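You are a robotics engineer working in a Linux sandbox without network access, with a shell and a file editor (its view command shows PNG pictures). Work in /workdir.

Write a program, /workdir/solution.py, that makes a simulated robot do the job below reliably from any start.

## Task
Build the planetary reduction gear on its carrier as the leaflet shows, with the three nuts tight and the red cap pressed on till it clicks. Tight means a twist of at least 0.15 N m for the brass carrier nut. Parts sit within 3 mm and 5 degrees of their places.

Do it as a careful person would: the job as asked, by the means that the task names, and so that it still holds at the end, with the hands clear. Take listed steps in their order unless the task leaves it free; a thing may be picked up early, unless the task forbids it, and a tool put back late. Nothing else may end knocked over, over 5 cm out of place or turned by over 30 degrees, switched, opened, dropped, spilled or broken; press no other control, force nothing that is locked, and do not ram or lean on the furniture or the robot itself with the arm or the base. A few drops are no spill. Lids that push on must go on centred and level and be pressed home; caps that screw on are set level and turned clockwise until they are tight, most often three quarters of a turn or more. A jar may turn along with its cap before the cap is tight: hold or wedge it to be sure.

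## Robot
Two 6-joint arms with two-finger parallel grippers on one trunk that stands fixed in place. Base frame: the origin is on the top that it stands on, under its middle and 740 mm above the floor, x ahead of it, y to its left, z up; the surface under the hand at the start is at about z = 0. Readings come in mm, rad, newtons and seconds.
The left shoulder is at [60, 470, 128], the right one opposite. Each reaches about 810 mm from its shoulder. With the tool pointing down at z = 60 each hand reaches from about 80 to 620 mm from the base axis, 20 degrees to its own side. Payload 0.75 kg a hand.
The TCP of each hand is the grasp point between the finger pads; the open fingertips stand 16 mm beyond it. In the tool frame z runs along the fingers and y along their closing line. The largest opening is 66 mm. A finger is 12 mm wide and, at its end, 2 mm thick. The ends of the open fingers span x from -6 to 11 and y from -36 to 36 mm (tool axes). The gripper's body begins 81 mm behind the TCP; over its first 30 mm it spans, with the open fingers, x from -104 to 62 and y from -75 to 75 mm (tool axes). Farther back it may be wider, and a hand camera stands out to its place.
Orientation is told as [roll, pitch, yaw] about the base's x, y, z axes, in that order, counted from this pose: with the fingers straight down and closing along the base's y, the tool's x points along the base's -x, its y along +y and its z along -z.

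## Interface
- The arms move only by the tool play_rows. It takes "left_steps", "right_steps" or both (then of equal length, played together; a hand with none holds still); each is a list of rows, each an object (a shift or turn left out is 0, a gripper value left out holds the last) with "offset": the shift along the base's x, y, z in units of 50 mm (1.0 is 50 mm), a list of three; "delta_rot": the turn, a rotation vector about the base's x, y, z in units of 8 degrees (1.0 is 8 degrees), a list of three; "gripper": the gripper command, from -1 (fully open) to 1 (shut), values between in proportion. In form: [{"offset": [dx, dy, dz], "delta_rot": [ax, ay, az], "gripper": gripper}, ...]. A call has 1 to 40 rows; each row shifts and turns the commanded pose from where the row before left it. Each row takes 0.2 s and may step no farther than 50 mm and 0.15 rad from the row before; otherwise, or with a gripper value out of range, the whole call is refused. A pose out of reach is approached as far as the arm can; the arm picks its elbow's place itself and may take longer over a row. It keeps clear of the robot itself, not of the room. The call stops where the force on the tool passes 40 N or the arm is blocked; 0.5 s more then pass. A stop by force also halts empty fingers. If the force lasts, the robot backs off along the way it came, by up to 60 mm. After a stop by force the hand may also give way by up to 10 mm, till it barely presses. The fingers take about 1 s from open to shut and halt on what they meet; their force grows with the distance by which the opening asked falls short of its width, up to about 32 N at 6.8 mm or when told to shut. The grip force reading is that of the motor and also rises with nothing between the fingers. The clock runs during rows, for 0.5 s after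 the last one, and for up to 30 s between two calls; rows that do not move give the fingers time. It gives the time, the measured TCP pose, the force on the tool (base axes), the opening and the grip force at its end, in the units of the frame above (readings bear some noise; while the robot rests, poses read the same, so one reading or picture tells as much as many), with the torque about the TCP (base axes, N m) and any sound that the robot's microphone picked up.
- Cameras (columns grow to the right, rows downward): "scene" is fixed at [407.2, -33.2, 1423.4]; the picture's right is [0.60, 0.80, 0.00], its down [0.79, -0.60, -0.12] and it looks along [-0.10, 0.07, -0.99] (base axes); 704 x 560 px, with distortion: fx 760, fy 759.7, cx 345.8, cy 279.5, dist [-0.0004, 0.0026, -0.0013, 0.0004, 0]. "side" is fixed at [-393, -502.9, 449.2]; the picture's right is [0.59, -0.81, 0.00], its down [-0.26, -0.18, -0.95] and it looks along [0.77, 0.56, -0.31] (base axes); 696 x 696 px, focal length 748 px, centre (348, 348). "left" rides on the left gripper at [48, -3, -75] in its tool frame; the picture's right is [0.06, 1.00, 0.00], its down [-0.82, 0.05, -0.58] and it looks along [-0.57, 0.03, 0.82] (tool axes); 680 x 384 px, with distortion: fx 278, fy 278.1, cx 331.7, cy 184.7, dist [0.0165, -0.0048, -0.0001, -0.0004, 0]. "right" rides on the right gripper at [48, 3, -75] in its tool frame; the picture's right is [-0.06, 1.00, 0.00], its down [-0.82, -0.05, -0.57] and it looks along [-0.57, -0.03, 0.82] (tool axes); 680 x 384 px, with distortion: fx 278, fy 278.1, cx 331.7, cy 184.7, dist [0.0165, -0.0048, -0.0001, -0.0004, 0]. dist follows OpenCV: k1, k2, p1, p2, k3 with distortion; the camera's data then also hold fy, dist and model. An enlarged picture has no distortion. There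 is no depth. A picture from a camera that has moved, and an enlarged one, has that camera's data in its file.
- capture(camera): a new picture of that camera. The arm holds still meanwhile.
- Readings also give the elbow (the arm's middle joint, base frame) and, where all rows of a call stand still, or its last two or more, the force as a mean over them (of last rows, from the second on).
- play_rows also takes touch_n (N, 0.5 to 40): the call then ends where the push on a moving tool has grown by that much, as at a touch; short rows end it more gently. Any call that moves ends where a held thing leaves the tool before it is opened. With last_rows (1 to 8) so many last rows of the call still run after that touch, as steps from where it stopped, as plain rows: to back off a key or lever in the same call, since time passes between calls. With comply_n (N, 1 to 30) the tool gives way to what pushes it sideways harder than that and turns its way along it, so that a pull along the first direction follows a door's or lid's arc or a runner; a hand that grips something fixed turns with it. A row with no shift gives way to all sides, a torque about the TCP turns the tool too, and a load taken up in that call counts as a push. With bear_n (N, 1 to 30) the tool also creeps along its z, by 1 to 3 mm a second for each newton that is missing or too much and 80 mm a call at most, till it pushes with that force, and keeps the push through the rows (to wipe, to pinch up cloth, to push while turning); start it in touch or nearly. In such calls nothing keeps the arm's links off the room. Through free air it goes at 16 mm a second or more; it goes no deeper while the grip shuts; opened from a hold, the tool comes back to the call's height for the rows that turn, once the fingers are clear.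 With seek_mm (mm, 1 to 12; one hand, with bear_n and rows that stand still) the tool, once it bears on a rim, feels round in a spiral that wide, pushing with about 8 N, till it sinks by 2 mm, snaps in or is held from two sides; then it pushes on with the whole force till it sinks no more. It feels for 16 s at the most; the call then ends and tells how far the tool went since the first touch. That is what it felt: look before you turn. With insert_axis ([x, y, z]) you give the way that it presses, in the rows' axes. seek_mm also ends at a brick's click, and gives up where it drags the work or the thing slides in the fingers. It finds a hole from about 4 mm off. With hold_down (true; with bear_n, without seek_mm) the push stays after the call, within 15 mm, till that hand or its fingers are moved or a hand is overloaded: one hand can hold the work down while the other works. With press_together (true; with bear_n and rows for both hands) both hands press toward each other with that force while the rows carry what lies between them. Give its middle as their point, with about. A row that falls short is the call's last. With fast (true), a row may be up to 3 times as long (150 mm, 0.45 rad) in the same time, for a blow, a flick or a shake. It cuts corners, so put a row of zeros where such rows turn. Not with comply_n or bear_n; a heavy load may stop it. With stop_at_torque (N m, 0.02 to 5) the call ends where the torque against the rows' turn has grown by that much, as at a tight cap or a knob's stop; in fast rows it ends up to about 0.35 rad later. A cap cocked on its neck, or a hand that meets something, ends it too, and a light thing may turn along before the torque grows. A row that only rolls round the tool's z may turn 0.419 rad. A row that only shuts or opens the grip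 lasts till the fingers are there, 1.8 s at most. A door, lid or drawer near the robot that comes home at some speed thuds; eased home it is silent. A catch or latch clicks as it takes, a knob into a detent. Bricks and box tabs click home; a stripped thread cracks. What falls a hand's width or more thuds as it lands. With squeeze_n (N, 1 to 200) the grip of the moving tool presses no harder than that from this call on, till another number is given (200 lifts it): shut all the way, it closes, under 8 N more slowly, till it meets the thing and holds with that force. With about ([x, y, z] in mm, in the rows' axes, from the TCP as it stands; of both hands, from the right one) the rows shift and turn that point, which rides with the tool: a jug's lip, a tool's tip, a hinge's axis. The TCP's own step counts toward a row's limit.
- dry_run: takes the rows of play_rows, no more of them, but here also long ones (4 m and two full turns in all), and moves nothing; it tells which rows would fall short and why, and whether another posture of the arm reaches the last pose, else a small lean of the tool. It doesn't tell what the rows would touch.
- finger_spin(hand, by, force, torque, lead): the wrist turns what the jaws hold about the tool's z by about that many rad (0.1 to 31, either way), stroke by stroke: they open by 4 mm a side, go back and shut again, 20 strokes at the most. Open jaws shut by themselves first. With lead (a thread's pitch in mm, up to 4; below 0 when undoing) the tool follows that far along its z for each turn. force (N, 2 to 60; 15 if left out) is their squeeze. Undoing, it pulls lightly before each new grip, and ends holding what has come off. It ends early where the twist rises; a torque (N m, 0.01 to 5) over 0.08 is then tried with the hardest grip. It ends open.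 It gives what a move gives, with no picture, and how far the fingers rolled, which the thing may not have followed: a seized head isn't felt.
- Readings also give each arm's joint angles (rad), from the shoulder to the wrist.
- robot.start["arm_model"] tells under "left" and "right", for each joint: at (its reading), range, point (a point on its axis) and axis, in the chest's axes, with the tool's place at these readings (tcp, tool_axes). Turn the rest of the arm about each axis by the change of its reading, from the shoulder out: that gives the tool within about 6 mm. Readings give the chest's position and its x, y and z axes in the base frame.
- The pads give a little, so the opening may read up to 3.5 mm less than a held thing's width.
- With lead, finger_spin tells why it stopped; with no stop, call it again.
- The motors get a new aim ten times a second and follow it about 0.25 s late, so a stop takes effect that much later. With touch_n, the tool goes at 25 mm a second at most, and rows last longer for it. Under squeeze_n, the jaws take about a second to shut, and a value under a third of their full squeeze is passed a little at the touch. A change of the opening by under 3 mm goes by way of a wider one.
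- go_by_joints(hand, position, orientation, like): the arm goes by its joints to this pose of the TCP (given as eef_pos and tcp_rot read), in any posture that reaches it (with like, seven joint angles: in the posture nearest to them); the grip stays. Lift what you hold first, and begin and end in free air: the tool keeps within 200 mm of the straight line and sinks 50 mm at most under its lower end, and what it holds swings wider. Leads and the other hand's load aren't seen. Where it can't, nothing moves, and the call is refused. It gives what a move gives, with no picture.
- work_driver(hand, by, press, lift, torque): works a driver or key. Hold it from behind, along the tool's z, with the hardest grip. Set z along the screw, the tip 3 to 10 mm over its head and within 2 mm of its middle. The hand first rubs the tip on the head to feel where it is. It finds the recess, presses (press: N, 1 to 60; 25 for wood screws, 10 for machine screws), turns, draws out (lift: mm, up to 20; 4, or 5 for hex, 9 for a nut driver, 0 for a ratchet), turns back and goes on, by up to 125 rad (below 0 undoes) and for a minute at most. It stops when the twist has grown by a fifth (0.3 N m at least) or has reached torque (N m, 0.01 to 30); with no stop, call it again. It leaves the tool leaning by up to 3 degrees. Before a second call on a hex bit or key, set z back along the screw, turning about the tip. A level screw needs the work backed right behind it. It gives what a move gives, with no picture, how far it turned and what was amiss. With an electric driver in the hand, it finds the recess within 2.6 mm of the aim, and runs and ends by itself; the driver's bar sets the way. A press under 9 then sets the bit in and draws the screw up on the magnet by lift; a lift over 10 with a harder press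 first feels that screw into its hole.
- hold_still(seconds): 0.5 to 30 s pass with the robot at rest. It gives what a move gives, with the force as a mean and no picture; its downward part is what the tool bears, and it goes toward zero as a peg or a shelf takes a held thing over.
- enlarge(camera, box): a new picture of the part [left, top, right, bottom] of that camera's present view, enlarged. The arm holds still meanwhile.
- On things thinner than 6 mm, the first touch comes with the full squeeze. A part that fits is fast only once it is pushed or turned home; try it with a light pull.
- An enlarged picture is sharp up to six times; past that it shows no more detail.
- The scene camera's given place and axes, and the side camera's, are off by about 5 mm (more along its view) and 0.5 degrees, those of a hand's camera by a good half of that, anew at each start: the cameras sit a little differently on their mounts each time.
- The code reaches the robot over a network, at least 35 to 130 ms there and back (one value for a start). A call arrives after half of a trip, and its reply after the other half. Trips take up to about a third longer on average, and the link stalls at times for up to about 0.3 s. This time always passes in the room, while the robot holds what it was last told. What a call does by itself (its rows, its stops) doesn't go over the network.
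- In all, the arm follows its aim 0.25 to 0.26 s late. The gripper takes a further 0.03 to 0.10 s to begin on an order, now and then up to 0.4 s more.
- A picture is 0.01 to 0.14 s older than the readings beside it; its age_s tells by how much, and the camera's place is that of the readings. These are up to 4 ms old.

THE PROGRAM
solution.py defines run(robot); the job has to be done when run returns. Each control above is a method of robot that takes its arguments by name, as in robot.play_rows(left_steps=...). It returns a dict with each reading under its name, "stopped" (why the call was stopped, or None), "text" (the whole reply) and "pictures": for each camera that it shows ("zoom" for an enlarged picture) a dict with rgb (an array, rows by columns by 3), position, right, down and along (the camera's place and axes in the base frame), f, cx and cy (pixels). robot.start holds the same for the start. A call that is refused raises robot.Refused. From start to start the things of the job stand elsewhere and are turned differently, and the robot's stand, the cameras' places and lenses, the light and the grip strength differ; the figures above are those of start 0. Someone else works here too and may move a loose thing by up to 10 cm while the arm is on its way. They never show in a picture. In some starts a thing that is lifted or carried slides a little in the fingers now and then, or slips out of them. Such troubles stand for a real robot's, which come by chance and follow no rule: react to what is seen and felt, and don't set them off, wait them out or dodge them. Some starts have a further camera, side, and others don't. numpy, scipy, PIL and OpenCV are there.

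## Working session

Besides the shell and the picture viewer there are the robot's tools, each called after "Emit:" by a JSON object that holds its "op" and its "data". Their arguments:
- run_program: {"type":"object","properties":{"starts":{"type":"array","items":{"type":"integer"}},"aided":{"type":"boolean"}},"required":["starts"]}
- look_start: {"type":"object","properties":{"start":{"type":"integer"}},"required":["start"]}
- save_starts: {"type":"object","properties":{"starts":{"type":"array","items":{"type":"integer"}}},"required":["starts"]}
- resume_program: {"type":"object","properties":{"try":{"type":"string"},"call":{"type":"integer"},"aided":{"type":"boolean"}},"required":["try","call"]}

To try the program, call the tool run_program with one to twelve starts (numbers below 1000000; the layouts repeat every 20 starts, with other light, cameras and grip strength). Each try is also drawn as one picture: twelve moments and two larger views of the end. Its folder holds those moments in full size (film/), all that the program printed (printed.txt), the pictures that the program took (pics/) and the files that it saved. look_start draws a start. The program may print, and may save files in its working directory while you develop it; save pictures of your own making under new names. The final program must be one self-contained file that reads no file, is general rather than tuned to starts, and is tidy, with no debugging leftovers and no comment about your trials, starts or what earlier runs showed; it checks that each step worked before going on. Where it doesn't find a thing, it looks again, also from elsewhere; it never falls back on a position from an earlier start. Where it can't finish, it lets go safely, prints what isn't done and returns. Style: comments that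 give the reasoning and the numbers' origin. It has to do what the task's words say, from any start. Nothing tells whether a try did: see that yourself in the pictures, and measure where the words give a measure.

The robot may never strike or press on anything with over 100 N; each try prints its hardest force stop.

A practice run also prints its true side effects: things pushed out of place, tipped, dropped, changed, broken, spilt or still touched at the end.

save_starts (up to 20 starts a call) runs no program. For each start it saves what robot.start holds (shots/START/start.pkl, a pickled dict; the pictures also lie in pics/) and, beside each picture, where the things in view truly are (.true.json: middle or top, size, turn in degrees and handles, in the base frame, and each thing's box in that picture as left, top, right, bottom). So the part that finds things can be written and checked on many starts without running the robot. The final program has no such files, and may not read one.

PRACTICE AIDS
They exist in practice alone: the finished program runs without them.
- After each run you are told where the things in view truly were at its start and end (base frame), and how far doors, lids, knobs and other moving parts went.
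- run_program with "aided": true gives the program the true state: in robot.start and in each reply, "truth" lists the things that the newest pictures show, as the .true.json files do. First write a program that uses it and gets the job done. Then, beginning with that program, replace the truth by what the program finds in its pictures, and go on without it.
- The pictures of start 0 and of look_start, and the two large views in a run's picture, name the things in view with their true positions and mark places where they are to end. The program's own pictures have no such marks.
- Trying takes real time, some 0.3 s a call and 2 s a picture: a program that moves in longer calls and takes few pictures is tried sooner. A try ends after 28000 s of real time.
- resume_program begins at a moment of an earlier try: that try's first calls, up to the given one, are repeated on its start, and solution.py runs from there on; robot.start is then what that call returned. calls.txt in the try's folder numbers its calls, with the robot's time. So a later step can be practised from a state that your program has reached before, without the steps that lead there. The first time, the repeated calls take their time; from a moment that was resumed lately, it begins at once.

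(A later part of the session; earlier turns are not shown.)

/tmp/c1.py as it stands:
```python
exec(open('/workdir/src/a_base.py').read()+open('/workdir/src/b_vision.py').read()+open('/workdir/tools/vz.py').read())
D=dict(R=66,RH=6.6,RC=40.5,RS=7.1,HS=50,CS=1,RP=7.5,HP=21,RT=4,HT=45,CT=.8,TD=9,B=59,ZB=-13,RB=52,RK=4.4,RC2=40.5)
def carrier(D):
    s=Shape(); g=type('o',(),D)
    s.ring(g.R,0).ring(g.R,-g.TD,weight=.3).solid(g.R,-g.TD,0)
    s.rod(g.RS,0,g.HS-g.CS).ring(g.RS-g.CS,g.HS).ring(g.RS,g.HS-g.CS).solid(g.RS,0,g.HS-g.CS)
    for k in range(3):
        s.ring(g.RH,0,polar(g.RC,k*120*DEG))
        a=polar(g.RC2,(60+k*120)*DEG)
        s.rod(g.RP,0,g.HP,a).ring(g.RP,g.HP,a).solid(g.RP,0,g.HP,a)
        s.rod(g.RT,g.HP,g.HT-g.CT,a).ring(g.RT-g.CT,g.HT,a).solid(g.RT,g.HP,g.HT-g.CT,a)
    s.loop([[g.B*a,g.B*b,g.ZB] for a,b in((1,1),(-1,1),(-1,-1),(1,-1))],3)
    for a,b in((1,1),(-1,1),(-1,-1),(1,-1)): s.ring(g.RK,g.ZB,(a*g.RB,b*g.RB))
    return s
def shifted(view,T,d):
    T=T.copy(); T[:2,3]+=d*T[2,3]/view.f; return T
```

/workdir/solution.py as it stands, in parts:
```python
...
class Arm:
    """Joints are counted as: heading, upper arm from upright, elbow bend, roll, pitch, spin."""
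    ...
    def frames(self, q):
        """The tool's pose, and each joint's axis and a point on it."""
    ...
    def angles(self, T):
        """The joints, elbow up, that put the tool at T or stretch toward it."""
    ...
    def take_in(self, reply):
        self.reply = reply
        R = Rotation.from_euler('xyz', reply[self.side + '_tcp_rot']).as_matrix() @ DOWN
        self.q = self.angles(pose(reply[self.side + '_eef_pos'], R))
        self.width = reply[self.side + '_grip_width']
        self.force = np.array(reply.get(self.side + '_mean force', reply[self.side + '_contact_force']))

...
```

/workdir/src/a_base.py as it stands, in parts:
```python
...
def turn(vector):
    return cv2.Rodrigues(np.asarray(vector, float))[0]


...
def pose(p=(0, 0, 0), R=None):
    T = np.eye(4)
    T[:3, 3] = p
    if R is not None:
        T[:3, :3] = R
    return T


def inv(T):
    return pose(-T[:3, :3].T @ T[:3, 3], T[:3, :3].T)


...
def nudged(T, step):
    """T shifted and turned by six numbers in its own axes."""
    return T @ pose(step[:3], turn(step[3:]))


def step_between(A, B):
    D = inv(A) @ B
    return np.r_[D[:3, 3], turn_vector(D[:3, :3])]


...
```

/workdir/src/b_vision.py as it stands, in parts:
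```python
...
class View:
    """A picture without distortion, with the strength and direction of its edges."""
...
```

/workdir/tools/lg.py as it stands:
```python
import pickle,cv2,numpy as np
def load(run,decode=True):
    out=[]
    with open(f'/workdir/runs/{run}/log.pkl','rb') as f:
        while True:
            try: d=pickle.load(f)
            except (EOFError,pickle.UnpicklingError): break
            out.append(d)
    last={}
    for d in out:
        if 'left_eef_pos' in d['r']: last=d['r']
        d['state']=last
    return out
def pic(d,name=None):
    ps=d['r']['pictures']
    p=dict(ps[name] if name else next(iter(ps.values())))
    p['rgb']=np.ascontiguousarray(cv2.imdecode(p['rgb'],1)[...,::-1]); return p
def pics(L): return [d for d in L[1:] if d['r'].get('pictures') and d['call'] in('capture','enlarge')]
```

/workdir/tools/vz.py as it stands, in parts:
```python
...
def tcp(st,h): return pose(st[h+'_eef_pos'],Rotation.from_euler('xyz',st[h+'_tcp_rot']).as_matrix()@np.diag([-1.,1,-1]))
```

Emit:
{"op": "run_program", "data": {"starts": [4,24,1,2]}}

```text
start 4: the program ran to its end; ended at 313 s after 170 calls; force stops 0; side effects: none; picture: runs/006_start4/film.png
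truly, at the start (base frame, mm): planet pin middle [362.0, -235.0, 30.0], turned -45.0 degrees; brass planet washer middle [295.0, -55.0, 23.0], turned -90.0 degrees; needle roller cage middle [288.0, 310.0, 20.0], turned 88.0 degrees; planet gear middle [158.0, 215.0, 14.0], turned -123.0 degrees; planet pin middle [355.0, -270.0, 30.0], turned 84.0 degrees; brass planet washer middle [295.0, -113.0, 23.0], turned -90.0 degrees; needle roller cage middle [328.0, 388.0, 20.0], turned 63.0 degrees; planet gear middle [163.0, 310.0, 15.0], turned 110.0 degrees; planet pin middle [512.0, -171.0, 18.0], turned 167.0 degrees; brass planet washer middle [295.0, -171.0, 23.0], turned -90.0 degrees; needle roller cage middle [403.0, 345.0, 20.0], turned 33.0 degrees; planet gear middle [239.0, 198.0, 20.0], turned -20.0 degrees; copper thrust ring middle [420.0, 35.0, 23.0], turned -90.0 degrees; sun gear middle [420.0, 125.0, 29.0], turned -90.0 degrees; annulus gear middle [401.0, 236.0, 22.0], turned 96.0 degrees; carrier cover middle [403.0, -85.0, 30.0], turned -90.0 degrees
truly, at the end (base frame, mm): planet pin middle [362.0, -235.0, 30.0], turned -45.0 degrees; brass planet washer middle [295.0, -55.0, 23.0], turned -90.0 degrees; needle roller cage middle [288.0, 310.0, 20.0], turned 88.0 degrees; planet gear middle [158.0, 215.0, 14.0], turned -123.0 degrees; planet pin middle [355.0, -270.0, 30.0], turned 84.0 degrees; brass planet washer middle [295.0, -113.0, 23.0], turned -90.0 degrees; needle roller cage middle [328.0, 388.0, 20.0], turned 63.0 degrees; planet gear middle [163.0, 310.0, 15.0], turned 110.0 degrees; planet pin middle [512.0, -171.0, 18.0], turned 167.0 degrees; brass planet washer middle [295.0, -171.0, 23.0], turned -90.0 degrees; needle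 roller cage middle [403.0, 345.0, 20.0], turned 33.0 degrees; planet gear middle [239.0, 198.0, 20.0], turned -20.0 degrees; copper thrust ring middle [420.0, 35.0, 23.0], turned -90.0 degrees; sun gear middle [420.0, 125.0, 29.0], turned -90.0 degrees; annulus gear middle [401.0, 236.0, 22.0], turned 96.0 degrees; carrier cover middle [403.0, -85.0, 30.0], turned -90.0 degrees

start 24: the program ran to its end; ended at 318 s after 170 calls; force stops 0; side effects: none; picture: runs/006_start24/film.png
truly, at the start (base frame, mm): planet pin middle [362.0, -235.0, 30.0], turned -45.0 degrees; brass planet washer middle [295.0, -55.0, 23.0], turned -90.0 degrees; needle roller cage middle [288.0, 310.0, 20.0], turned 89.0 degrees; planet gear middle [157.0, 215.0, 14.0], turned -123.0 degrees; planet pin middle [355.0, -270.0, 30.0], turned 84.0 degrees; brass planet washer middle [295.0, -113.0, 23.0], turned -90.0 degrees; needle roller cage middle [328.0, 388.0, 20.0], turned 63.0 degrees; planet gear middle [163.0, 310.0, 15.0], turned 110.0 degrees; planet pin middle [512.0, -171.0, 18.0], turned 167.0 degrees; brass planet washer middle [295.0, -171.0, 23.0], turned -90.0 degrees; needle roller cage middle [403.0, 345.0, 20.0], turned 33.0 degrees; planet gear middle [239.0, 198.0, 20.0], turned -20.0 degrees; copper thrust ring middle [420.0, 35.0, 23.0], turned -90.0 degrees; sun gear middle [420.0, 125.0, 29.0], turned -90.0 degrees; annulus gear middle [401.0, 236.0, 22.0], turned 96.0 degrees; carrier cover middle [403.0, -85.0, 30.0], turned -90.0 degrees
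truly, at the end (base frame, mm): planet pin middle [362.0, -235.0, 30.0], turned -45.0 degrees; brass planet washer middle [295.0, -55.0, 23.0], turned -90.0 degrees; needle roller cage middle [288.0, 310.0, 20.0], turned 89.0 degrees; planet gear middle [157.0, 215.0, 14.0], turned -123.0 degrees; planet pin middle [355.0, -270.0, 30.0], turned 84.0 degrees; brass planet washer middle [295.0, -113.0, 23.0], turned -90.0 degrees; needle roller cage middle [328.0, 388.0, 20.0], turned 63.0 degrees; planet gear middle [163.0, 310.0, 15.0], turned 110.0 degrees; planet pin middle [512.0, -171.0, 18.0], turned 167.0 degrees; brass planet washer middle [295.0, -171.0, 23.0], turned -90.0 degrees; needle roller cage middle [403.0, 345.0, 20.0], turned 33.0 degrees; planet gear middle [239.0, 198.0, 20.0], turned -20.0 degrees; copper thrust ring middle [420.0, 35.0, 23.0], turned -90.0 degrees; sun gear middle [420.0, 125.0, 29.0], turned -90.0 degrees; annulus gear middle [401.0, 236.0, 22.0], turned 96.0 degrees; carrier cover middle [403.0, -85.0, 30.0], turned -90.0 degrees

start 1: the program ran to its end; ended at 315 s after 170 calls; force stops 0; side effects: none; picture: runs/006_start1/film.png
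truly, at the start (base frame, mm): planet pin middle [235.0, 258.0, 30.0], turned 61.0 degrees; brass planet washer middle [345.0, -55.0, 23.0], turned -90.0 degrees; needle roller cage middle [463.0, 189.0, 20.0], turned 92.0 degrees; planet gear middle [281.0, 183.0, 20.0], turned 91.0 degrees; planet pin middle [479.0, -314.0, 6.0], turned 179.0 degrees; brass planet washer middle [345.0, -113.0, 23.0], turned -90.0 degrees; needle roller cage middle [185.0, 264.0, 8.0], turned -35.0 degrees; planet gear middle [260.0, 308.0, 20.0], turned -179.0 degrees; planet pin middle [287.0, -214.0, 30.0], turned -80.0 degrees; brass planet washer middle [345.0, -171.0, 23.0], turned -90.0 degrees; needle roller cage middle [345.0, 218.0, 20.0], turned -146.0 degrees; planet gear middle [199.0, 160.0, 8.0], turned -141.0 degrees; copper thrust ring middle [470.0, 35.0, 23.0], turned -90.0 degrees; sun gear middle [470.0, 125.0, 29.0], turned -90.0 degrees; annulus gear middle [395.0, 393.0, 22.0], turned -121.0 degrees; carrier cover middle [453.0, -85.0, 30.0], turned -90.0 degrees
truly, at the end (base frame, mm): planet pin middle [235.0, 258.0, 30.0], turned 61.0 degrees; brass planet washer middle [345.0, -55.0, 23.0], turned -90.0 degrees; needle roller cage middle [463.0, 189.0, 20.0], turned 92.0 degrees; planet gear middle [281.0, 183.0, 20.0], turned 91.0 degrees; planet pin middle [479.0, -314.0, 6.0], turned 179.0 degrees; brass planet washer middle [345.0, -113.0, 23.0], turned -90.0 degrees; needle roller cage middle [185.0, 264.0, 8.0], turned -35.0 degrees; planet gear middle [260.0, 308.0, 20.0], turned -179.0 degrees; planet pin middle [287.0, -214.0, 30.0], turned -80.0 degrees; brass planet washer middle [345.0, -171.0, 23.0], turned -90.0 degrees; needle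 roller cage middle [345.0, 218.0, 20.0], turned -146.0 degrees; planet gear middle [199.0, 160.0, 8.0], turned -141.0 degrees; copper thrust ring middle [470.0, 35.0, 23.0], turned -90.0 degrees; sun gear middle [470.0, 125.0, 29.0], turned -90.0 degrees; annulus gear middle [395.0, 393.0, 22.0], turned -121.0 degrees; carrier cover middle [453.0, -85.0, 30.0], turned -90.0 degrees

start 2: the program ran to its end; ended at 323 s after 170 calls; force stops 0; side effects: none; picture: runs/006_start2/film.png
truly, at the start (base frame, mm): planet pin middle [249.0, -231.0, 30.0], turned 72.0 degrees; brass planet washer middle [345.0, -5.0, 23.0], turned -90.0 degrees; needle roller cage middle [262.0, 334.0, 20.0], turned 21.0 degrees; planet gear middle [184.0, -31.0, 8.0], turned -79.0 degrees; planet pin middle [199.0, -166.0, 18.0], turned 106.0 degrees; brass planet washer middle [345.0, -63.0, 23.0], turned -90.0 degrees; needle roller cage middle [424.0, 158.0, 20.0], turned 62.0 degrees; planet gear middle [202.0, 461.0, 8.0], turned 94.0 degrees; planet pin middle [206.0, -90.0, 6.0], turned 70.0 degrees; brass planet washer middle [345.0, -121.0, 23.0], turned -90.0 degrees; needle roller cage middle [478.0, 141.0, 20.0], turned 110.0 degrees; planet gear middle [277.0, 509.0, 16.0], turned -150.0 degrees; copper thrust ring middle [470.0, 85.0, 23.0], turned -90.0 degrees; sun gear middle [213.0, 277.0, 25.0], turned -113.0 degrees; annulus gear middle [447.0, 330.0, 22.0], turned -90.0 degrees; carrier cover middle [453.0, -35.0, 30.0], turned -90.0 degrees
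truly, at the end (base frame, mm): planet pin middle [249.0, -231.0, 30.0], turned 72.0 degrees; brass planet washer middle [345.0, -5.0, 23.0], turned -90.0 degrees; needle roller cage middle [262.0, 334.0, 20.0], turned 21.0 degrees; planet gear middle [184.0, -31.0, 8.0], turned -79.0 degrees; planet pin middle [199.0, -166.0, 18.0], turned 106.0 degrees; brass planet washer middle [345.0, -63.0, 23.0], turned -90.0 degrees; needle roller cage middle [424.0, 158.0, 20.0], turned 62.0 degrees; planet gear middle [202.0, 461.0, 8.0], turned 94.0 degrees; planet pin middle [206.0, -90.0, 6.0], turned 70.0 degrees; brass planet washer middle [345.0, -121.0, 23.0], turned -90.0 degrees; needle roller cage middle [478.0, 141.0, 20.0], turned 110.0 degrees; planet gear middle [277.0, 509.0, 16.0], turned -150.0 degrees; copper thrust ring middle [470.0, 85.0, 23.0], turned -90.0 degrees; sun gear middle [213.0, 277.0, 25.0], turned -113.0 degrees; annulus gear middle [447.0, 330.0, 22.0], turned -90.0 degrees; carrier cover middle [453.0, -35.0, 30.0], turned -90.0 degrees
```

```bash
cd /workdir; python - <<'E'
exec(open('/tmp/c1.py').read())
np.set_printoptions(precision=4)
from scipy.optimize import least_squares
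for run in('4','24'):
    L=load('005_start'+run); P=pics(L)
    for h,ids in(('left',range(10,35)),('right',range(35,49))):
        M0=inv(tcp(L[0]['r'],h))@View(pic(L[0],h)).read
        obs=[(P[i]['state'],View(pic(P[i])).read) for i in ids]
        def res(x):
            o=[]
            for st,rd in obs:
                T=tcp(st,h); T=pose(T[:3,3]+x[:3],turn(x[3:6]/1000)@T[:3,:3])
                o.append(step_between(nudged(M0,x[6:]*[1,1,1,.001,.001,.001]),inv(T)@rd)*[1,1,1,1000,1000,1000])
            return np.r_[np.ravel(o),x*.05]
        r=least_squares(res,np.zeros(12)); print(run,h,r.x[:6],nudged(M0,r.x[6:]*[1,1,1,.001,.001,.001])[:3,3],r.fun[:-12].reshape(-1,6).std(0), L[0]['r']['chest position'])
p=pic(P[12]); print({k:v for k,v in p.items() if k!='rgb'})
import pickle
np.set_printoptions(precision=1)
for run in('4','24','1','2'):
    F=pickle.load(open(f'runs/006_start{run}/fr.pkl','rb')); print('run',run,[f[9] for f in F if f[9]])
    for tag in('far','down','near','fix0','fix1','in','up'):
        E=np.array([f[8] for f in F[7:] if f[1]==tag]); Q=np.array([f[3]-f[2] for f in F[7:] if f[1]==tag])*1000
        print(tag,'rms xyz',np.sqrt((E**2).mean(0)),'max',abs(E).max(0),'joint rms',np.sqrt((Q**2).mean(0)))
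    for s in('left','right'): print(s,[f for f in F if f[0]==s][-1][6].T*1000)
E
```

```text
4 left [-0.5693  0.6268  0.658   1.2222  0.5194  1.0291] [ 47.6123  -2.8126 -75.1854] [0.1515 0.1242 0.083  0.4468 0.7109 0.6576] [0.0, 0.2, 128.0]
4 right [-0.6901  0.4259  0.0459  3.8411 -2.1323 -2.7272] [ 47.1131   2.9996 -75.6199] [0.0792 0.1231 0.0865 0.562  0.5036 0.3781] [0.0, 0.2, 128.0]
24 left [-0.5398  0.5591  0.6002  0.9733 -0.5129 -2.3365] [ 47.4623  -2.9061 -75.1967] [0.1889 0.1748 0.1352 0.475  0.6299 0.5427] [-0.1, -0.0, 128.3]
24 right [-0.8932  1.1344  0.1699  1.1751 -0.0391 -1.5795] [ 47.5578   2.2566 -75.1314] [0.1601 0.1441 0.2416 0.7153 0.6999 0.4816] [-0.1, -0.0, 128.3]
{'position': array([171.4, 206.4, 191.1]), 'right': array([ 0.8355,  0.5493, -0.0167]), 'down': array([ 0.3364, -0.4871,  0.806 ]), 'along': array([ 0.4346, -0.6789, -0.5918]), 'f': 491.4, 'cx': 345.0, 'cy': 287.1, 'age_s': 0.019}
run 4 []
far rms xyz [1.7 1.6 3.4] max [3.4 3.8 7.5] joint rms [ 9.5  6.6  7.5 13.3 10.6 15. ]
down rms xyz [1.4 1.9 2. ] max [3.5 5.2 7.3] joint rms [7.3 4.4 7.3 9.1 9.8 9.9]
near rms xyz [1.1 1.1 1.2] max [1.9 2.2 3.3] joint rms [4.8 3.6 5.2 7.  6.7 8.1]
fix0 rms xyz [1.  0.9 1.8] max [2.6 2.1 6.1] joint rms [3.2 3.4 2.3 5.6 3.8 6.8]
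fix1 rms xyz [0.8 0.8 1.2] max [2.3 2.1 4.3] joint rms [3.  2.6 2.7 5.2 3.5 7.6]
in rms xyz [0.8 0.8 1.1] max [2.2 2.  4.8] joint rms [2.5 2.2 4.4 6.  4.8 6.6]
up rms xyz [1.  1.1 2.2] max [2.2 3.  4.9] joint rms [4.6 4.2 5.4 5.3 5.1 8.5]
left [[ -1.4  19.8   7.6   6.   -1.7  -7.7]
 [  5.9  10.    6.4   4.5   2.    4.9]
 [  0.  -23.6 -12.1  44.6   0.5   0. ]]
right [[  5.4  20.5  -0.5  -1.3  -8.6  -7.7]
 [  5.8  11.7   6.    3.2   2.8   5.8]
 [  0.  -32.7  -1.8  21.4 -17.3   0. ]]
run 24 []
far rms xyz [2.4 3.  4.4] max [5.1 8.1 9. ] joint rms [ 9.2 18.7 20.8 14.7 27.8 16.3]
down rms xyz [1.6 1.6 2.2] max [3.6 3.8 4.4] joint rms [ 5.3  9.7 11.4  9.5 18.6  7.7]
near rms xyz [1.5 0.8 1.3] max [2.8 1.6 2.7] joint rms [ 4.4  5.5  7.8  6.7 10.8  8.4]
fix0 rms xyz [1.5 1.1 1.6] max [3.7 2.3 3.1] joint rms [3.  3.9 6.4 5.4 6.5 6. ]
fix1 rms xyz [1.  0.9 1.6] max [2.2 2.6 3.4] joint rms [2.9 4.3 4.6 4.3 4.4 5.3]
in rms xyz [1.5 1.3 1.4] max [2.6 2.8 2.7] joint rms [3.3 3.8 6.2 6.8 4.9 8.2]
up rms xyz [1.7 1.7 2.3] max [4.  3.4 6. ] joint rms [3.8 7.2 8.6 5.5 5.4 7.8]
left [[-15.9  45.2  20.7  16.  -29.7 -23.9]
 [  5.5  12.    6.6   3.6   2.6   6.9]
 [  0.  -55.7 -13.    2.3  21.6   0. ]]
right [[  6.   24.4 -10.7   0.7  -8.9  -0.8]
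 [  3.9  12.7   8.7   3.1   4.6   4.5]
 [  0.  -26.7   1.8  27.6 -15.6   0. ]]
run 1 []
far rms xyz [1.9 3.  4.5] max [3.8 8.6 9.5] joint rms [ 8.9 14.3 15.7 13.3 24.  14.4]
down rms xyz [1.3 1.4 2. ] max [3.2 3.2 4.9] joint rms [ 5.2  8.3 10.5  7.1 16.5  8.2]
near rms xyz [1.1 1.  2. ] max [2.5 2.5 7.7] joint rms [3.4 5.  6.1 4.7 8.5 7. ]
fix0 rms xyz [0.9 1.  2.3] max [2.  2.2 7.9] joint rms [3.  4.5 5.2 4.  5.6 6.7]
fix1 rms xyz [1.2 1.1 2. ] max [2.1 2.8 7.9] joint rms [2.9 4.8 4.7 5.1 5.  4.4]
in rms xyz [1.2 1.  3.2] max [ 2.4  1.9 14.2] joint rms [3.4 6.3 5.6 5.2 6.1 8.2]
up rms xyz [1.5 1.6 2.6] max [ 3.   4.  10.9] joint rms [4.9 7.2 6.5 4.7 4.8 6.3]
left [[-11.4  28.9  23.9  16.  -22.3 -22.2]
 [  7.4  11.4   4.4   3.4   1.4   5.1]
 [  0.  -43.6 -21.1   9.7  13.2   0. ]]
right [[  8.   24.6  -8.9  -4.9 -12.9   0.9]
 [  4.6  11.3   6.7   6.    2.9   8.8]
 [  0.  -30.4   4.5  19.  -25.    0. ]]
run 2 []
far rms xyz [2.1 2.9 4.7] max [ 5.8 10.6  9.9] joint rms [ 8.4 17.4 17.5 11.2 27.6 13.2]
down rms xyz [1.7 1.7 2.2] max [3.7 3.7 7.4] joint rms [ 6.5 10.3 12.   8.3 18.4  9.1]
near rms xyz [1.3 1.1 1.8] max [2.8 2.1 5.5] joint rms [ 4.2  5.3  8.1  6.2 12.7 10. ]
fix0 rms xyz [1.6 1.1 1.9] max [3.9 2.4 3.6] joint rms [4.  5.  7.2 5.4 7.4 6.4]
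fix1 rms xyz [1.3 1.1 1.6] max [3.3 2.3 2.9] joint rms [3.  3.6 5.  5.7 4.9 6.2]
in rms xyz [1.1 0.9 1.3] max [2.1 1.9 3.1] joint rms [3.1 3.6 4.7 4.6 5.7 8.2]
up rms xyz [2.  1.7 1.7] max [6.8 4.3 4.5] joint rms [4.7 7.  9.6 6.3 5.8 8.2]
left [[-15.3  46.1  22.7  12.9 -25.8 -25.6]
 [  5.4  12.5   6.    5.2   2.2   9. ]
 [  0.  -61.9 -20.    7.8  18.5   0. ]]
right [[  4.4  21.4  -0.4  -3.7  -8.7  -5.5]
 [  4.3  11.    5.3   4.    1.5   8. ]
 [  0.  -33.4  -1.5  10.9 -19.3   0. ]]
```

```bash
cd /workdir; cat > /tmp/fr.py <<'E'
exec(open('/workdir/solution.py').read())
import pickle,sys; sys.path.insert(0,'/workdir/tools')
from lg import *
from scipy.optimize import least_squares
np.set_printoptions(precision=1,suppress=True,linewidth=200)
for run in('4','24','1','2'):
    F=pickle.load(open(f'runs/006_start{run}/fr.pkl','rb'))
    class R: start=load('006_start'+run)[0]['r']
    for side in('left','right'):
        a=Arm(R,side); G=[f for f in F if f[0]==side]
        def res(x,full=False):
            o=[];m=[];prev=None
            for f in G:
                T=a.frames(f[4])[0]; aim=a.angles(pose(T[:3,3]+x[:3],turn(x[3:6]/1000)@T[:3,:3]))
                w=f[7]; r=(aim-f[3])*1000-(x[6:12]*f[5]+x[12:18]*w+x[18:24]*f[5]*abs(w)+x[24:30])
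                ok=np.zeros(6,bool) if prev is None else ((f[3]-prev)*f[5]>(.02 if f[1] in('far','down','up') else 9))
                prev=f[3]; o.append(r); m.append(ok)
            o=np.array(o);m=np.array(m)
            if full: return o,m
            return np.r_[o[m],x*.01,x[24:]*.5,x[18:24]*.1]
        x=least_squares(res,np.zeros(30)).x; o,m=res(x,True)
        print(run,side,'c',x[:6],'play',x[6:12],'sag',x[12:18],'load',x[18:24],'b',x[24:],'\n     rms',np.array([o[m[:,j],j].std() for j in range(6)]))
        if run=='4' and side=='left':
            for f,r,k,g in list(zip(G,o,m,[G[0]]+G))[7:35]: print(f[1],'moved',(f[3]-g[3])*1000,'lean',f[5].astype(int),'res*lean',r*f[5])
E
python /tmp/fr.py
```

```text
4 left c [ -1.6  -0.8   3.7 -14.5 -15.5  -3.2] play [4.1 3.5 7.2 1.4 1.7 4.6] sag [ -0.  -24.1  -3.1  10.8 -18.1   0. ] load [ 0.   8.9 -0.4  4.4 -0.2  0. ] b [ -3.5  -1.3   4.1   1.9 -13.7  -2.8] 
     rms [6.1 2.9 3.8 4.7 4.5 6.4]
far moved [ 560.4   16.9   -6.8 -972.6   47.9 2302.6] lean [ 1  1 -1 -1  1  1] res*lean [-9.  -6.9 -4.4  1.  -4.9  2.1]
down moved [   1.    85.   139.3  -56.4 -193.8  132.9] lean [-1  1  1 -1 -1  1] res*lean [12.6 -6.6  7.6  2.2 14.1 -3.3]
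near moved [-18.   20.5  28.7 -25.  -50.   21.1] lean [-1  1  1 -1 -1  1] res*lean [12.2 -5.2  5.3 -1.6 13.2 -2.3]
fix0 moved [-5.1 -3.  -1.   4.1 -3.8  6. ] lean [-1 -1 -1  1 -1 -1] res*lean [10.6  1.8 -3.3 -7.5 10.8 -9.1]
fix1 moved [ 0.1  3.9 -2.3 -2.2  8.6  7.5] lean [-1  1 -1  1  1 -1] res*lean [ 10.7  -6.4  -5.8  -5.  -12.8  -1.4]
in moved [ -4.5   8.   14.   -3.  -30.7  -2.6] lean [-1  1  1 -1 -1 -1] res*lean [ 6.2 -1.9  5.4  7.4  8.3 -8.4]
up moved [   3.  -123.  -174.   109.4  259.2 -176.1] lean [ 1 -1 -1  1  1 -1] res*lean [-8.8  1.3  0.6 -0.3 -0.1 11.4]
far moved [ -475.    738.2  -996.5   493.6   484.  -1186. ] lean [-1  1 -1  1  1 -1] res*lean [ 1.4  4.4  6.9 -0.4  5.8  5.1]
down moved [  -1.1   34.8  149.7   -2.9 -180.4   -2.3] lean [ 1  1  1 -1 -1  1] res*lean [-1.   0.6  2.  -3.7 -0.8 -4.2]
near moved [  1.2   3.6  33.5  -2.  -36.1  -2.4] lean [ 1  1  1 -1 -1  1] res*lean [ -3.7   4.6  -6.6  -5.7  -9.6 -12.3]
fix0 moved [ -0.1   5.2 -14.5   0.2  22.2  -0.1] lean [ 1  1 -1  1  1  1] res*lean [ -3.7  -0.6   0.4   1.8   1.8 -12.1]
fix1 moved [ 0.1 -0.8  1.3 -0.1 -4.5 -1.9] lean [ 1 -1  1 -1 -1  1] res*lean [ -3.8  -7.    0.6  -5.6   1.6 -10.3]
in moved [  0.    6.2   8.1   4.1 -14.3  -4. ] lean [ 1  1  1 -1 -1  1] res*lean [-3.9 -0.7  4.8 -1.5  4.8 -6.4]
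up moved [   6.4  -35.6 -191.3   -0.1  231.8    5.3] lean [ 1 -1 -1 -1  1  1] res*lean [ 0.2 -2.5  6.4 -1.3  8.4 -0.5]
far moved [ -458.4  -720.9   967.6   514.1  -364.3 -1463.3] lean [-1 -1  1  1 -1 -1] res*lean [-2.6 -0.9  1.1  2.   3.3  1.4]
down moved [   9.5   88.1  147.3   69.  -200.2 -122.3] lean [ 1  1  1  1 -1 -1] res*lean [-1.4 -1.7  0.2  1.8  1.8  6.5]
near moved [  1.   14.6  41.1  22.3 -46.9 -35. ] lean [ 1  1  1  1 -1 -1] res*lean [ 3.1 -1.3 -1.6  1.1  4.8  3.1]
fix0 moved [ 2.3 -2.3  1.1  3.5 -4.5 -0.4] lean [ 1 -1  1 -1 -1  1] res*lean [ 0.8  0.  -2.6 -3.7  4.7 -4.4]
fix1 moved [-0.1  4.9 -8.9 -1.7  2.3  1. ] lean [ 1  1 -1 -1 -1  1] res*lean [ 1.2 -3.6 -0.2 -5.6  7.4 -5.3]
in moved [  1.6   5.9  20.4   6.9 -26.8 -12.2] lean [ 1  1  1  1 -1 -1] res*lean [-0.7  2.9 -2.8  2.2 -0.8  5. ]
up moved [  -1.6 -111.  -196.9  -98.5  269.   181.9] lean [ 1 -1 -1 -1  1  1] res*lean [-1.3  0.7 -0.4 -6.1 -6.3 -1.4]
far moved [ 679.5  426.8 -551.9 -533.5  232.3 2332.4] lean [ 1  1 -1 -1  1  1] res*lean [ -6.5  -4.4  -4.8 -12.2  -3.6  -7. ]
down moved [  -1.3   42.9  148.5   -0.5 -196.4   -0.5] lean [-1  1  1  1 -1 -1] res*lean [ 8.1  0.3  2.5 14.6  1.8  9.4]
near moved [ -9.7  20.8  18.9   9.  -34.2 -12.6] lean [-1  1  1  1 -1 -1] res*lean [ 8.4  0.9 -0.2 13.5 -1.2 10.3]
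fix0 moved [-5.2  3.6 -3.1  6.1 14.5 -7.6] lean [-1  1 -1  1  1 -1] res*lean [ 6.  -1.1  0.3  9.9 -1.4  7.8]
fix1 moved [ 0.6  1.5 -2.1 -5.8 -3.8  0.8] lean [-1  1 -1 -1 -1 -1] res*lean [  6.6  -2.5  -1.9 -17.3   4.4   8.6]
in moved [ -0.2   4.3  15.2   1.2 -22.4   0.4] lean [-1  1  1  1 -1 -1] res*lean [ 6.4  0.5  0.8 14.4  0.3  9. ]
up moved [   6.1  -68.7 -176.2    1.6  258.9   -1.2] lean [ 1 -1 -1  1  1 -1] res*lean [-9.2  2.5 -0.8 12.7 -3.2  4.7]
4 right c [ 0.1  1.3 -0.7  7.1  6.6 20.8] play [ 4.2  9.5 -4.   5.4  2.   4.6] sag [  0.  -42.8  -3.7 -19.5 -12.6   0. ] load [ -0.    3.3  10.2 -10.4   3.9  -0. ] b [  2.3  29.1  -0.5  -3.   -4.1 -19.9] 
     rms [2.2 3.5 4.5 1.5 4.9 4.2]
24 left c [  0.9  -1.8  14.7 -16.9 -15.2 -32.9] play [ 2.  -6.  19.2  2.2  0.7  2.6] sag [ -0.  -14.  -26.6  -0.4   2.4  -0. ] load [  0.   19.4 -11.1  -5.4   5.7  -0. ] b [-15.6  -2.2   5.   10.5  -6.7  16.9] 
     rms [ 7.2  8.5 10.1 10.1 13.6  7.7]
24 right c [-2.5 -1.7 -6.1 -0.9 20.9 12. ] play [  3.    9.8 -23.4   3.4   2.5   3.1] sag [  0.  -56.8   7.3   4.1  -0.    0. ] load [ 0.   5.1 29.3 11.2  6.4 -0. ] b [ -0.   44.6  -0.7   1.5  -6.8 -10.9] 
     rms [ 4.8  8.3 10.3  1.6  7.1  4.5]
1 left c [  1.   -2.1  11.4 -14.4 -17.1 -28.8] play [ 3.3 -4.7  6.7 -1.  -0.1  2.5] sag [ -0.  -20.4 -27.3  -3.2  -4.4   0. ] load [-0.  18.9  0.1  8.2  1.4  0. ] b [-13.7   0.1   8.2   9.9  -6.3  13.2] 
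     rms [ 7.3  7.2  8.5  8.5 11.5  6.8]
1 right c [-1.5 -0.7 -2.1  1.3 12.4 20.8] play [  2.    6.3 -14.6   3.6   1.4   6.3] sag [  0.  -53.4  11.4 -20.5 -17.1  -0. ] load [ 0.   7.1 20.8  3.2 11.   0. ] b [  3.2  36.6  -8.4  -7.8  -8.1 -14.8] 
     rms [2.1 5.5 7.7 3.3 7.5 4.4]
2 left c [  2.   -1.4  14.  -18.1 -16.4 -31.8] play [ 1.4 -3.7  2.2  3.3  0.7  5.4] sag [  0.  -29.5 -26.9   2.   -7.7  -0. ] load [ 0.  17.3  6.   4.7 -0.9  0. ] b [-11.4   8.2   3.3   8.3  -6.8  18.3] 
     rms [ 7.6  8.2  9.   8.6 13.   8.4]
2 right c [-0.9 -1.1 -3.1 -2.3 14.3 17.2] play [  3.6   5.6 -10.3   1.1   0.3   4. ] sag [  0.  -56.7   1.3  -1.3  -6.6   0. ] load [ 0.   9.4 15.1  1.9  7.6  0. ] b [  1.5  40.2   0.5  -5.1  -1.7 -13.5] 
     rms [1.6 5.5 8.  3.4 7.  4.1]
```

```bash
cd /workdir; sed -i 's|turn(x\[3:6\]/1000)@T\[:3,:3\]|T[:3,:3]@turn(x[3:6]/1000)|' /tmp/fr.py; python /tmp/fr.py
```

```text
4 left c [ -0.5   0.9   5.1   0.2 -19.    0. ] play [4.5 1.7 8.7 2.9 1.2 6.8] sag [  0.  -28.4  -7.7  -9.3  -4.7  -0. ] load [-0.  11.1 -1.7 -1.4  1.6 -0. ] b [ 1.9  3.2  1.8  0.3 -2.4  0. ] 
     rms [2.7 2.  2.8 1.8 3.1 3.2]
far moved [ 560.4   16.9   -6.8 -972.6   47.9 2302.6] lean [ 1  1 -1 -1  1  1] res*lean [-1.6 -3.2 -2.9 -0.1 -0.5  1.9]
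down moved [   1.    85.   139.3  -56.4 -193.8  132.9] lean [-1  1  1 -1 -1  1] res*lean [ 4.1 -4.1  5.5 -0.5  7.8 -3.3]
near moved [-18.   20.5  28.7 -25.  -50.   21.1] lean [-1  1  1 -1 -1  1] res*lean [ 3.5 -3.2  3.2 -4.5  6.3 -2.3]
fix0 moved [-5.1 -3.  -1.   4.1 -3.8  6. ] lean [-1 -1 -1  1 -1 -1] res*lean [  1.7   0.9  -1.6  -4.2   3.6 -14.2]
fix1 moved [ 0.1  3.9 -2.3 -2.2  8.6  7.5] lean [-1  1 -1  1  1 -1] res*lean [ 2.  -4.2 -4.2 -1.4 -5.  -6.1]
in moved [ -4.5   8.   14.   -3.  -30.7  -2.6] lean [-1  1  1 -1 -1 -1] res*lean [ -2.6  -0.1   3.3   4.3   1.4 -12.8]
up moved [   3.  -123.  -174.   109.4  259.2 -176.1] lean [ 1 -1 -1  1  1 -1] res*lean [-0.8 -1.1  2.1  1.   4.1  5.4]
far moved [ -475.    738.2  -996.5   493.6   484.  -1186. ] lean [-1  1 -1  1  1 -1] res*lean [ 1.   2.9  3.3 -3.6  1.1  3.1]
down moved [  -1.1   34.8  149.7   -2.9 -180.4   -2.3] lean [ 1  1  1 -1 -1  1] res*lean [-1.3 -1.8  6.3 -3.3  5.3 -6.1]
near moved [  1.2   3.6  33.5  -2.  -36.1  -2.4] lean [ 1  1  1 -1 -1  1] res*lean [ -4.1   2.1  -2.1  -5.6  -3.5 -14.2]
fix0 moved [ -0.1   5.2 -14.5   0.2  22.2  -0.1] lean [ 1  1 -1  1  1  1] res*lean [ -4.   -3.   -4.5  -1.2  -3.1 -14.1]
fix1 moved [ 0.1 -0.8  1.3 -0.1 -4.5 -1.9] lean [ 1 -1  1 -1 -1  1] res*lean [ -4.2  -4.9   4.9  -5.4   7.6 -12.2]
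in moved [  0.    6.2   8.1   4.1 -14.3  -4. ] lean [ 1  1  1 -1 -1  1] res*lean [-4.2 -3.2  9.4 -1.3 10.9 -8.2]
up moved [   6.4  -35.6 -191.3   -0.1  231.8    5.3] lean [ 1 -1 -1 -1  1  1] res*lean [-0.2 -1.6  3.3 -1.1  4.2 -3.2]
far moved [ -458.4  -720.9   967.6   514.1  -364.3 -1463.3] lean [-1 -1  1  1 -1 -1] res*lean [ 1.2 -0.4  1.6 -0.6  0.1 -2.8]
down moved [   9.5   88.1  147.3   69.  -200.2 -122.3] lean [ 1  1  1  1 -1 -1] res*lean [-6.  -2.1  0.8 -2.4 -2.7  1.1]
near moved [  1.   14.6  41.1  22.3 -46.9 -35. ] lean [ 1  1  1  1 -1 -1] res*lean [-1.5 -2.  -1.1 -3.7 -0.2 -2.8]
fix0 moved [ 2.3 -2.3  1.1  3.5 -4.5 -0.4] lean [ 1 -1  1 -1 -1  1] res*lean [-3.8  2.1 -2.2  2.7 -0.3 -3.3]
fix1 moved [-0.1  4.9 -8.9 -1.7  2.3  1. ] lean [ 1  1 -1 -1 -1  1] res*lean [-3.4 -4.3 -1.4  0.8  2.4 -4.2]
in moved [  1.6   5.9  20.4   6.9 -26.8 -12.2] lean [ 1  1  1  1 -1 -1] res*lean [-5.2  2.  -2.2 -2.9 -5.8 -1.1]
up moved [  -1.6 -111.  -196.9  -98.5  269.   181.9] lean [ 1 -1 -1 -1  1  1] res*lean [-6.   1.2 -1.3 -1.7 -2.4 -1.9]
far moved [ 679.5  426.8 -551.9 -533.5  232.3 2332.4] lean [ 1  1 -1 -1  1  1] res*lean [-0.8 -0.2 -0.2 -2.4  1.4 -1.5]
down moved [  -1.3   42.9  148.5   -0.5 -196.4   -0.5] lean [-1  1  1  1 -1 -1] res*lean [ 1.5  3.  -1.5  1.3 -2.  -3.6]
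near moved [ -9.7  20.8  18.9   9.  -34.2 -12.6] lean [-1  1  1  1 -1 -1] res*lean [ 1.9  3.2 -3.9 -0.3 -4.9 -3.3]
fix0 moved [-5.2  3.6 -3.1  6.1 14.5 -7.6] lean [-1  1 -1  1  1 -1] res*lean [-0.5  1.2  3.4 -3.9  3.3 -5.6]
fix1 moved [ 0.6  1.5 -2.1 -5.8 -3.8  0.8] lean [-1  1 -1 -1 -1 -1] res*lean [ 0.1 -0.2  1.2 -6.3  0.6 -5. ]
in moved [ -0.2   4.3  15.2   1.2 -22.4   0.4] lean [-1  1  1  1 -1 -1] res*lean [-0.2  2.6 -2.8  0.6 -3.4 -4.9]
up moved [   6.1  -68.7 -176.2    1.6  258.9   -1.2] lean [ 1 -1 -1  1  1 -1] res*lean [-3.3 -1.1  3.6 -0.   1.6 -5.5]
4 right c [  0.5   1.1   5.9  -6.  -19.2  -0.5] play [4.8 5.6 2.1 3.5 2.3 5.9] sag [ -0.  -25.5  -5.8 -12.6 -12.2   0. ] load [-0.   6.8  5.6 -1.1  2.3 -0. ] b [ 2.1  0.8 -0.5 -1.2 -5.   0. ] 
     rms [1.6 2.4 3.5 1.2 3.2 3.6]
24 left c [-3.2  2.7 11.6 25.8 -7.3  1.7] play [ 5.5 -1.9 18.3  2.   1.5  3.5] sag [  0.  -17.3  -4.9  -1.5   2.1   0. ] load [  0.   15.5 -10.1  -7.8   6.2  -0. ] b [-2.5 -5.3  0.3  0.8  0.2 -0. ] 
     rms [2.4 2.9 3.1 3.3 3.3 4.5]
24 right c [ -1.   -0.5   6.1 -16.4 -17.4   2.8] play [ 4.8  1.1 -6.2 -1.5  3.6  4.6] sag [ -0.  -23.5  -9.7 -20.5   4.8  -0. ] load [-0.  13.6 15.6 22.2 -0.1 -0. ] b [-2.2 -0.8  1.6  2.7 -1.1  0. ] 
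     rms [3.1 4.4 6.6 1.  4.2 2.9]
1 left c [ -2.    1.3   9.9  21.1 -11.2   1.8] play [ 6.1 -2.6  6.   1.5  0.4  3.8] sag [ -0.  -23.6 -12.1 -10.1  -3.5   0. ] load [ 0.  17.3  1.1 -1.7  2.7  0. ] b [-1.3 -1.9  2.8 -0.2  2.8 -0. ] 
     rms [1.9 2.1 2.8 2.4 2.6 3.7]
1 right c [ -0.2  -0.3   7.1 -16.  -13.7   0.3] play [ 3.6  0.2 -1.   3.8  2.1  6.3] sag [  0.  -27.4  -5.7 -13.7  -9.    0. ] load [ 0.  13.   9.7 -4.2  5.7  0. ] b [-1.3  2.9 -4.1 -0.1 -0.8 -0. ] 
     rms [0.4 2.1 3.3 3.2 2.7 3.2]
2 left c [-1.7  3.1 11.5 24.1 -9.5 -1.3] play [ 4.7 -0.7  1.5  3.2  1.4  6.3] sag [  0.  -32.4  -7.8  -1.3  -5.7   0. ] load [ 0.  14.9  6.9  1.8  0.1  0. ] b [ 1.7  5.2 -1.4 -0.6  2.  -0. ] 
     rms [3.  2.8 3.  2.9 2.6 4.2]
2 right c [  0.5   0.2   6.7 -13.9 -15.5   1.8] play [ 4.6 -1.3  3.   0.7  1.2  4.9] sag [ -0.  -29.7 -13.5  -9.1  -3.5   0. ] load [ 0.  16.3  4.6 -0.5  2.4 -0. ] b [-1.3  4.4  2.5  2.5  1.9 -0. ] 
     rms [1.2 2.5 3.7 1.8 3.6 2.8]
```

```bash
cd /workdir; cat > /tmp/fr2.py <<'E'
exec(open('/workdir/solution.py').read())
import pickle,sys; sys.path.insert(0,'/workdir/tools')
from lg import *
from scipy.optimize import least_squares
np.set_printoptions(precision=1,suppress=True,linewidth=200)
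for run in('4','24','1','2'):
    F=pickle.load(open(f'runs/006_start{run}/fr.pkl','rb')); L=load('006_start'+run)
    class R: start=L[0]['r']
    for side in('left','right'):
        a=Arm(R,side); G=[f for f in F if f[0]==side]
        raw=[]
        for d in L[1:]:
            if side+'_steps' in d['kw']:
                a.take_in(d['r']); j=np.array(d['r'][side+'_joint angles'])[[0,1,3,4,5,6]]*([-1,1,1,-1,1,-1] if side=='left' else [1]*6)+np.array([0,1,-1,0,0,0])*np.arctan(.2)
                raw.append((a.q.copy(),j,d['r']))
        Q=np.array([r[0] for r in raw]); Jr=np.array([r[1] for r in raw])
        D=(Q-Jr)*1000; print(run,side,'q-raw mean',D.mean(0),'std',D.std(0))
        E=np.array([step_between(a.frames(j)[0],a.frames(q)[0]) for q,j,_ in raw]); P=np.array([a.frames(q)[0][:3,3]-a.frames(j)[0][:3,3] for q,j,_ in raw])
        print('    pos base',np.round(P.mean(0),2).tolist(),np.round(P.std(0),2).tolist(),'rot',E[:,3:].mean(0)*1000,E[:,3:].std(0)*1000)
        if run=='4' and side=='left':
            for k in range(14,21): print((Q[k]-Q[k-1])*1000,(Jr[k]-Jr[k-1])*1000,Q[k,2].round(2), raw[k][2]['left_joint angles'])
print(L[5]['r']['text'])
E
python /tmp/fr2.py
```

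```text
4 left q-raw mean [-0.5 -1.2  1.   0.  -0.5 -1.3] std [0.9 0.8 0.8 1.2 1.  1.3]
    pos base [-0.25, -0.03, 0.13] [0.26, 0.3, 0.27] rot [ 0.2 -0.9 -0.7] [1.  1.  1.1]
[ -475.    738.2  -996.5   493.6   484.  -1186. ] [ -474.   740.  -998.   494.   485. -1189.] 0.99 [0.874, 0.417, 0.0, 1.187, -0.005, 1.525, -0.019]
[  -1.1   34.8  149.7   -2.9 -180.4   -2.3] [  -2.   35.  150.   -3. -181.   -2.] 1.14 [0.876, 0.452, 0.0, 1.337, -0.002, 1.344, -0.017]
[  1.2   3.6  33.5  -2.  -36.1  -2.4] [  0.   4.  33.  -2. -35.  -3.] 1.17 [0.876, 0.456, 0.0, 1.37, 0.0, 1.309, -0.014]
[ -0.1   5.2 -14.5   0.2  22.2  -0.1] [  0.   3. -12.   0.  21.   0.] 1.16 [0.876, 0.459, 0.0, 1.358, 0.0, 1.33, -0.014]
[ 0.1 -0.8  1.3 -0.1 -4.5 -1.9] [ 2.  0.  0.  0. -4.  0.] 1.16 [0.874, 0.459, 0.0, 1.358, 0.0, 1.326, -0.014]
[  0.    6.2   8.1   4.1 -14.3  -4. ] [  0.   5.   9.   3. -15.  -4.] 1.17 [0.874, 0.464, 0.0, 1.367, -0.003, 1.311, -0.01]
[   6.4  -35.6 -191.3   -0.1  231.8    5.3] [   5.  -33. -194.    0.  232.    6.] 0.98 [0.869, 0.431, 0.0, 1.173, -0.003, 1.543, -0.016]
4 right q-raw mean [-0.4 -2.5  3.   0.3 -1.3  0.3] std [0.8 0.9 1.6 1.  1.4 1.3]
    pos base [-0.28, -0.42, 0.19] [0.27, 0.24, 0.35] rot [-0.1 -0.9  0.8] [0.9 1.1 0.9]
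24 left q-raw mean [ 0.2 -0.9  2.1  0.1 -1.8 -0.9] std [0.8 0.8 0.8 1.3 1.1 1.4]
    pos base [-0.15, 0.2, -0.24] [0.26, 0.27, 0.3] rot [ 0.1 -0.9 -0.8] [1.1 1.1 0.9]
24 right q-raw mean [-0.1 -1.3  2.6  0.1 -1.9  0.5] std [0.7 1.  1.1 1.3 1.1 1.5]
    pos base [-0.2, -0.21, -0.17] [0.27, 0.23, 0.38] rot [ 0.2 -0.8  0.8] [1.1 1.3 0.8]
1 left q-raw mean [-0.1 -2.1  1.3 -0.   0.2 -0.8] std [0.8 0.8 0.9 1.  1.1 1.2]
    pos base [-0.31, 0.24, 0.35] [0.25, 0.27, 0.3] rot [-0.1 -0.7 -0.7] [1.  1.1 1. ]
1 right q-raw mean [ 0.  -1.8  1.3  0.1 -0.   0.7] std [0.8 0.7 1.1 1.3 1.3 1.4]
    pos base [-0.22, -0.17, 0.38] [0.29, 0.26, 0.34] rot [ 0.  -0.8  0.7] [0.9 1.3 1. ]
2 left q-raw mean [ 0.6 -1.6  2.4  0.3 -1.4 -0.5] std [0.9 0.8 0.9 1.2 1.  1.5]
    pos base [-0.15, 0.42, -0.1] [0.24, 0.29, 0.28] rot [-0.1 -0.9 -0.8] [1.  1.  1.1]
2 right q-raw mean [ 0.2 -0.8  1.4  0.2 -1.3  0.9] std [0.9 0.8 1.1 1.3 1.1 1.4]
    pos base [-0.17, 0.02, -0.06] [0.31, 0.23, 0.36] rot [-0.1 -0.7  0.8] [0.9 1.  1.1]
clock: 10.5
left_eef_pos: [303.8, 269.1, 101.2]
left_tcp_rot: [-0.009, -0.505, -0.028]
left_contact_force: [4.0, -3.5, -0.5]
left_mean force: [3.27, -3.0, -0.34]
left_wrist_torque: [-0.02, -0.01, -0.09]
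left_grip_width: 65.9
left_grip_force: 0.0
left_joint angles: [0.927, -0.227, 0.0, 2.351, -0.567, 0.764, 1.26]
left_elbow: [54.1, 478.0, 434.0]
right_eef_pos: [330.9, -255.0, 244.9]
right_tcp_rot: [-0.012, 0.016, 0.005]
right_contact_force: [-0.4, -1.6, 0.5]
right_mean force: [-0.95, -0.73, -0.3]
right_wrist_torque: [0.02, -0.03, -0.01]
right_grip_width: 65.9
right_grip_force: 0.0
right_joint angles: [0.67, -0.031, 0.0, 1.552, 0.002, 1.641, 0.665]
right_elbow: [99.0, -439.0, 430.1]
left joints allow a turn about the tool's z of: [4.189, -1.745]
chest position: [-0.1, -0.2, 128.2]
chest axes: [[1.0, 0.0, 0.0], [0.0, 1.0, 0.0], [0.0, 0.0, 1.0]]
```

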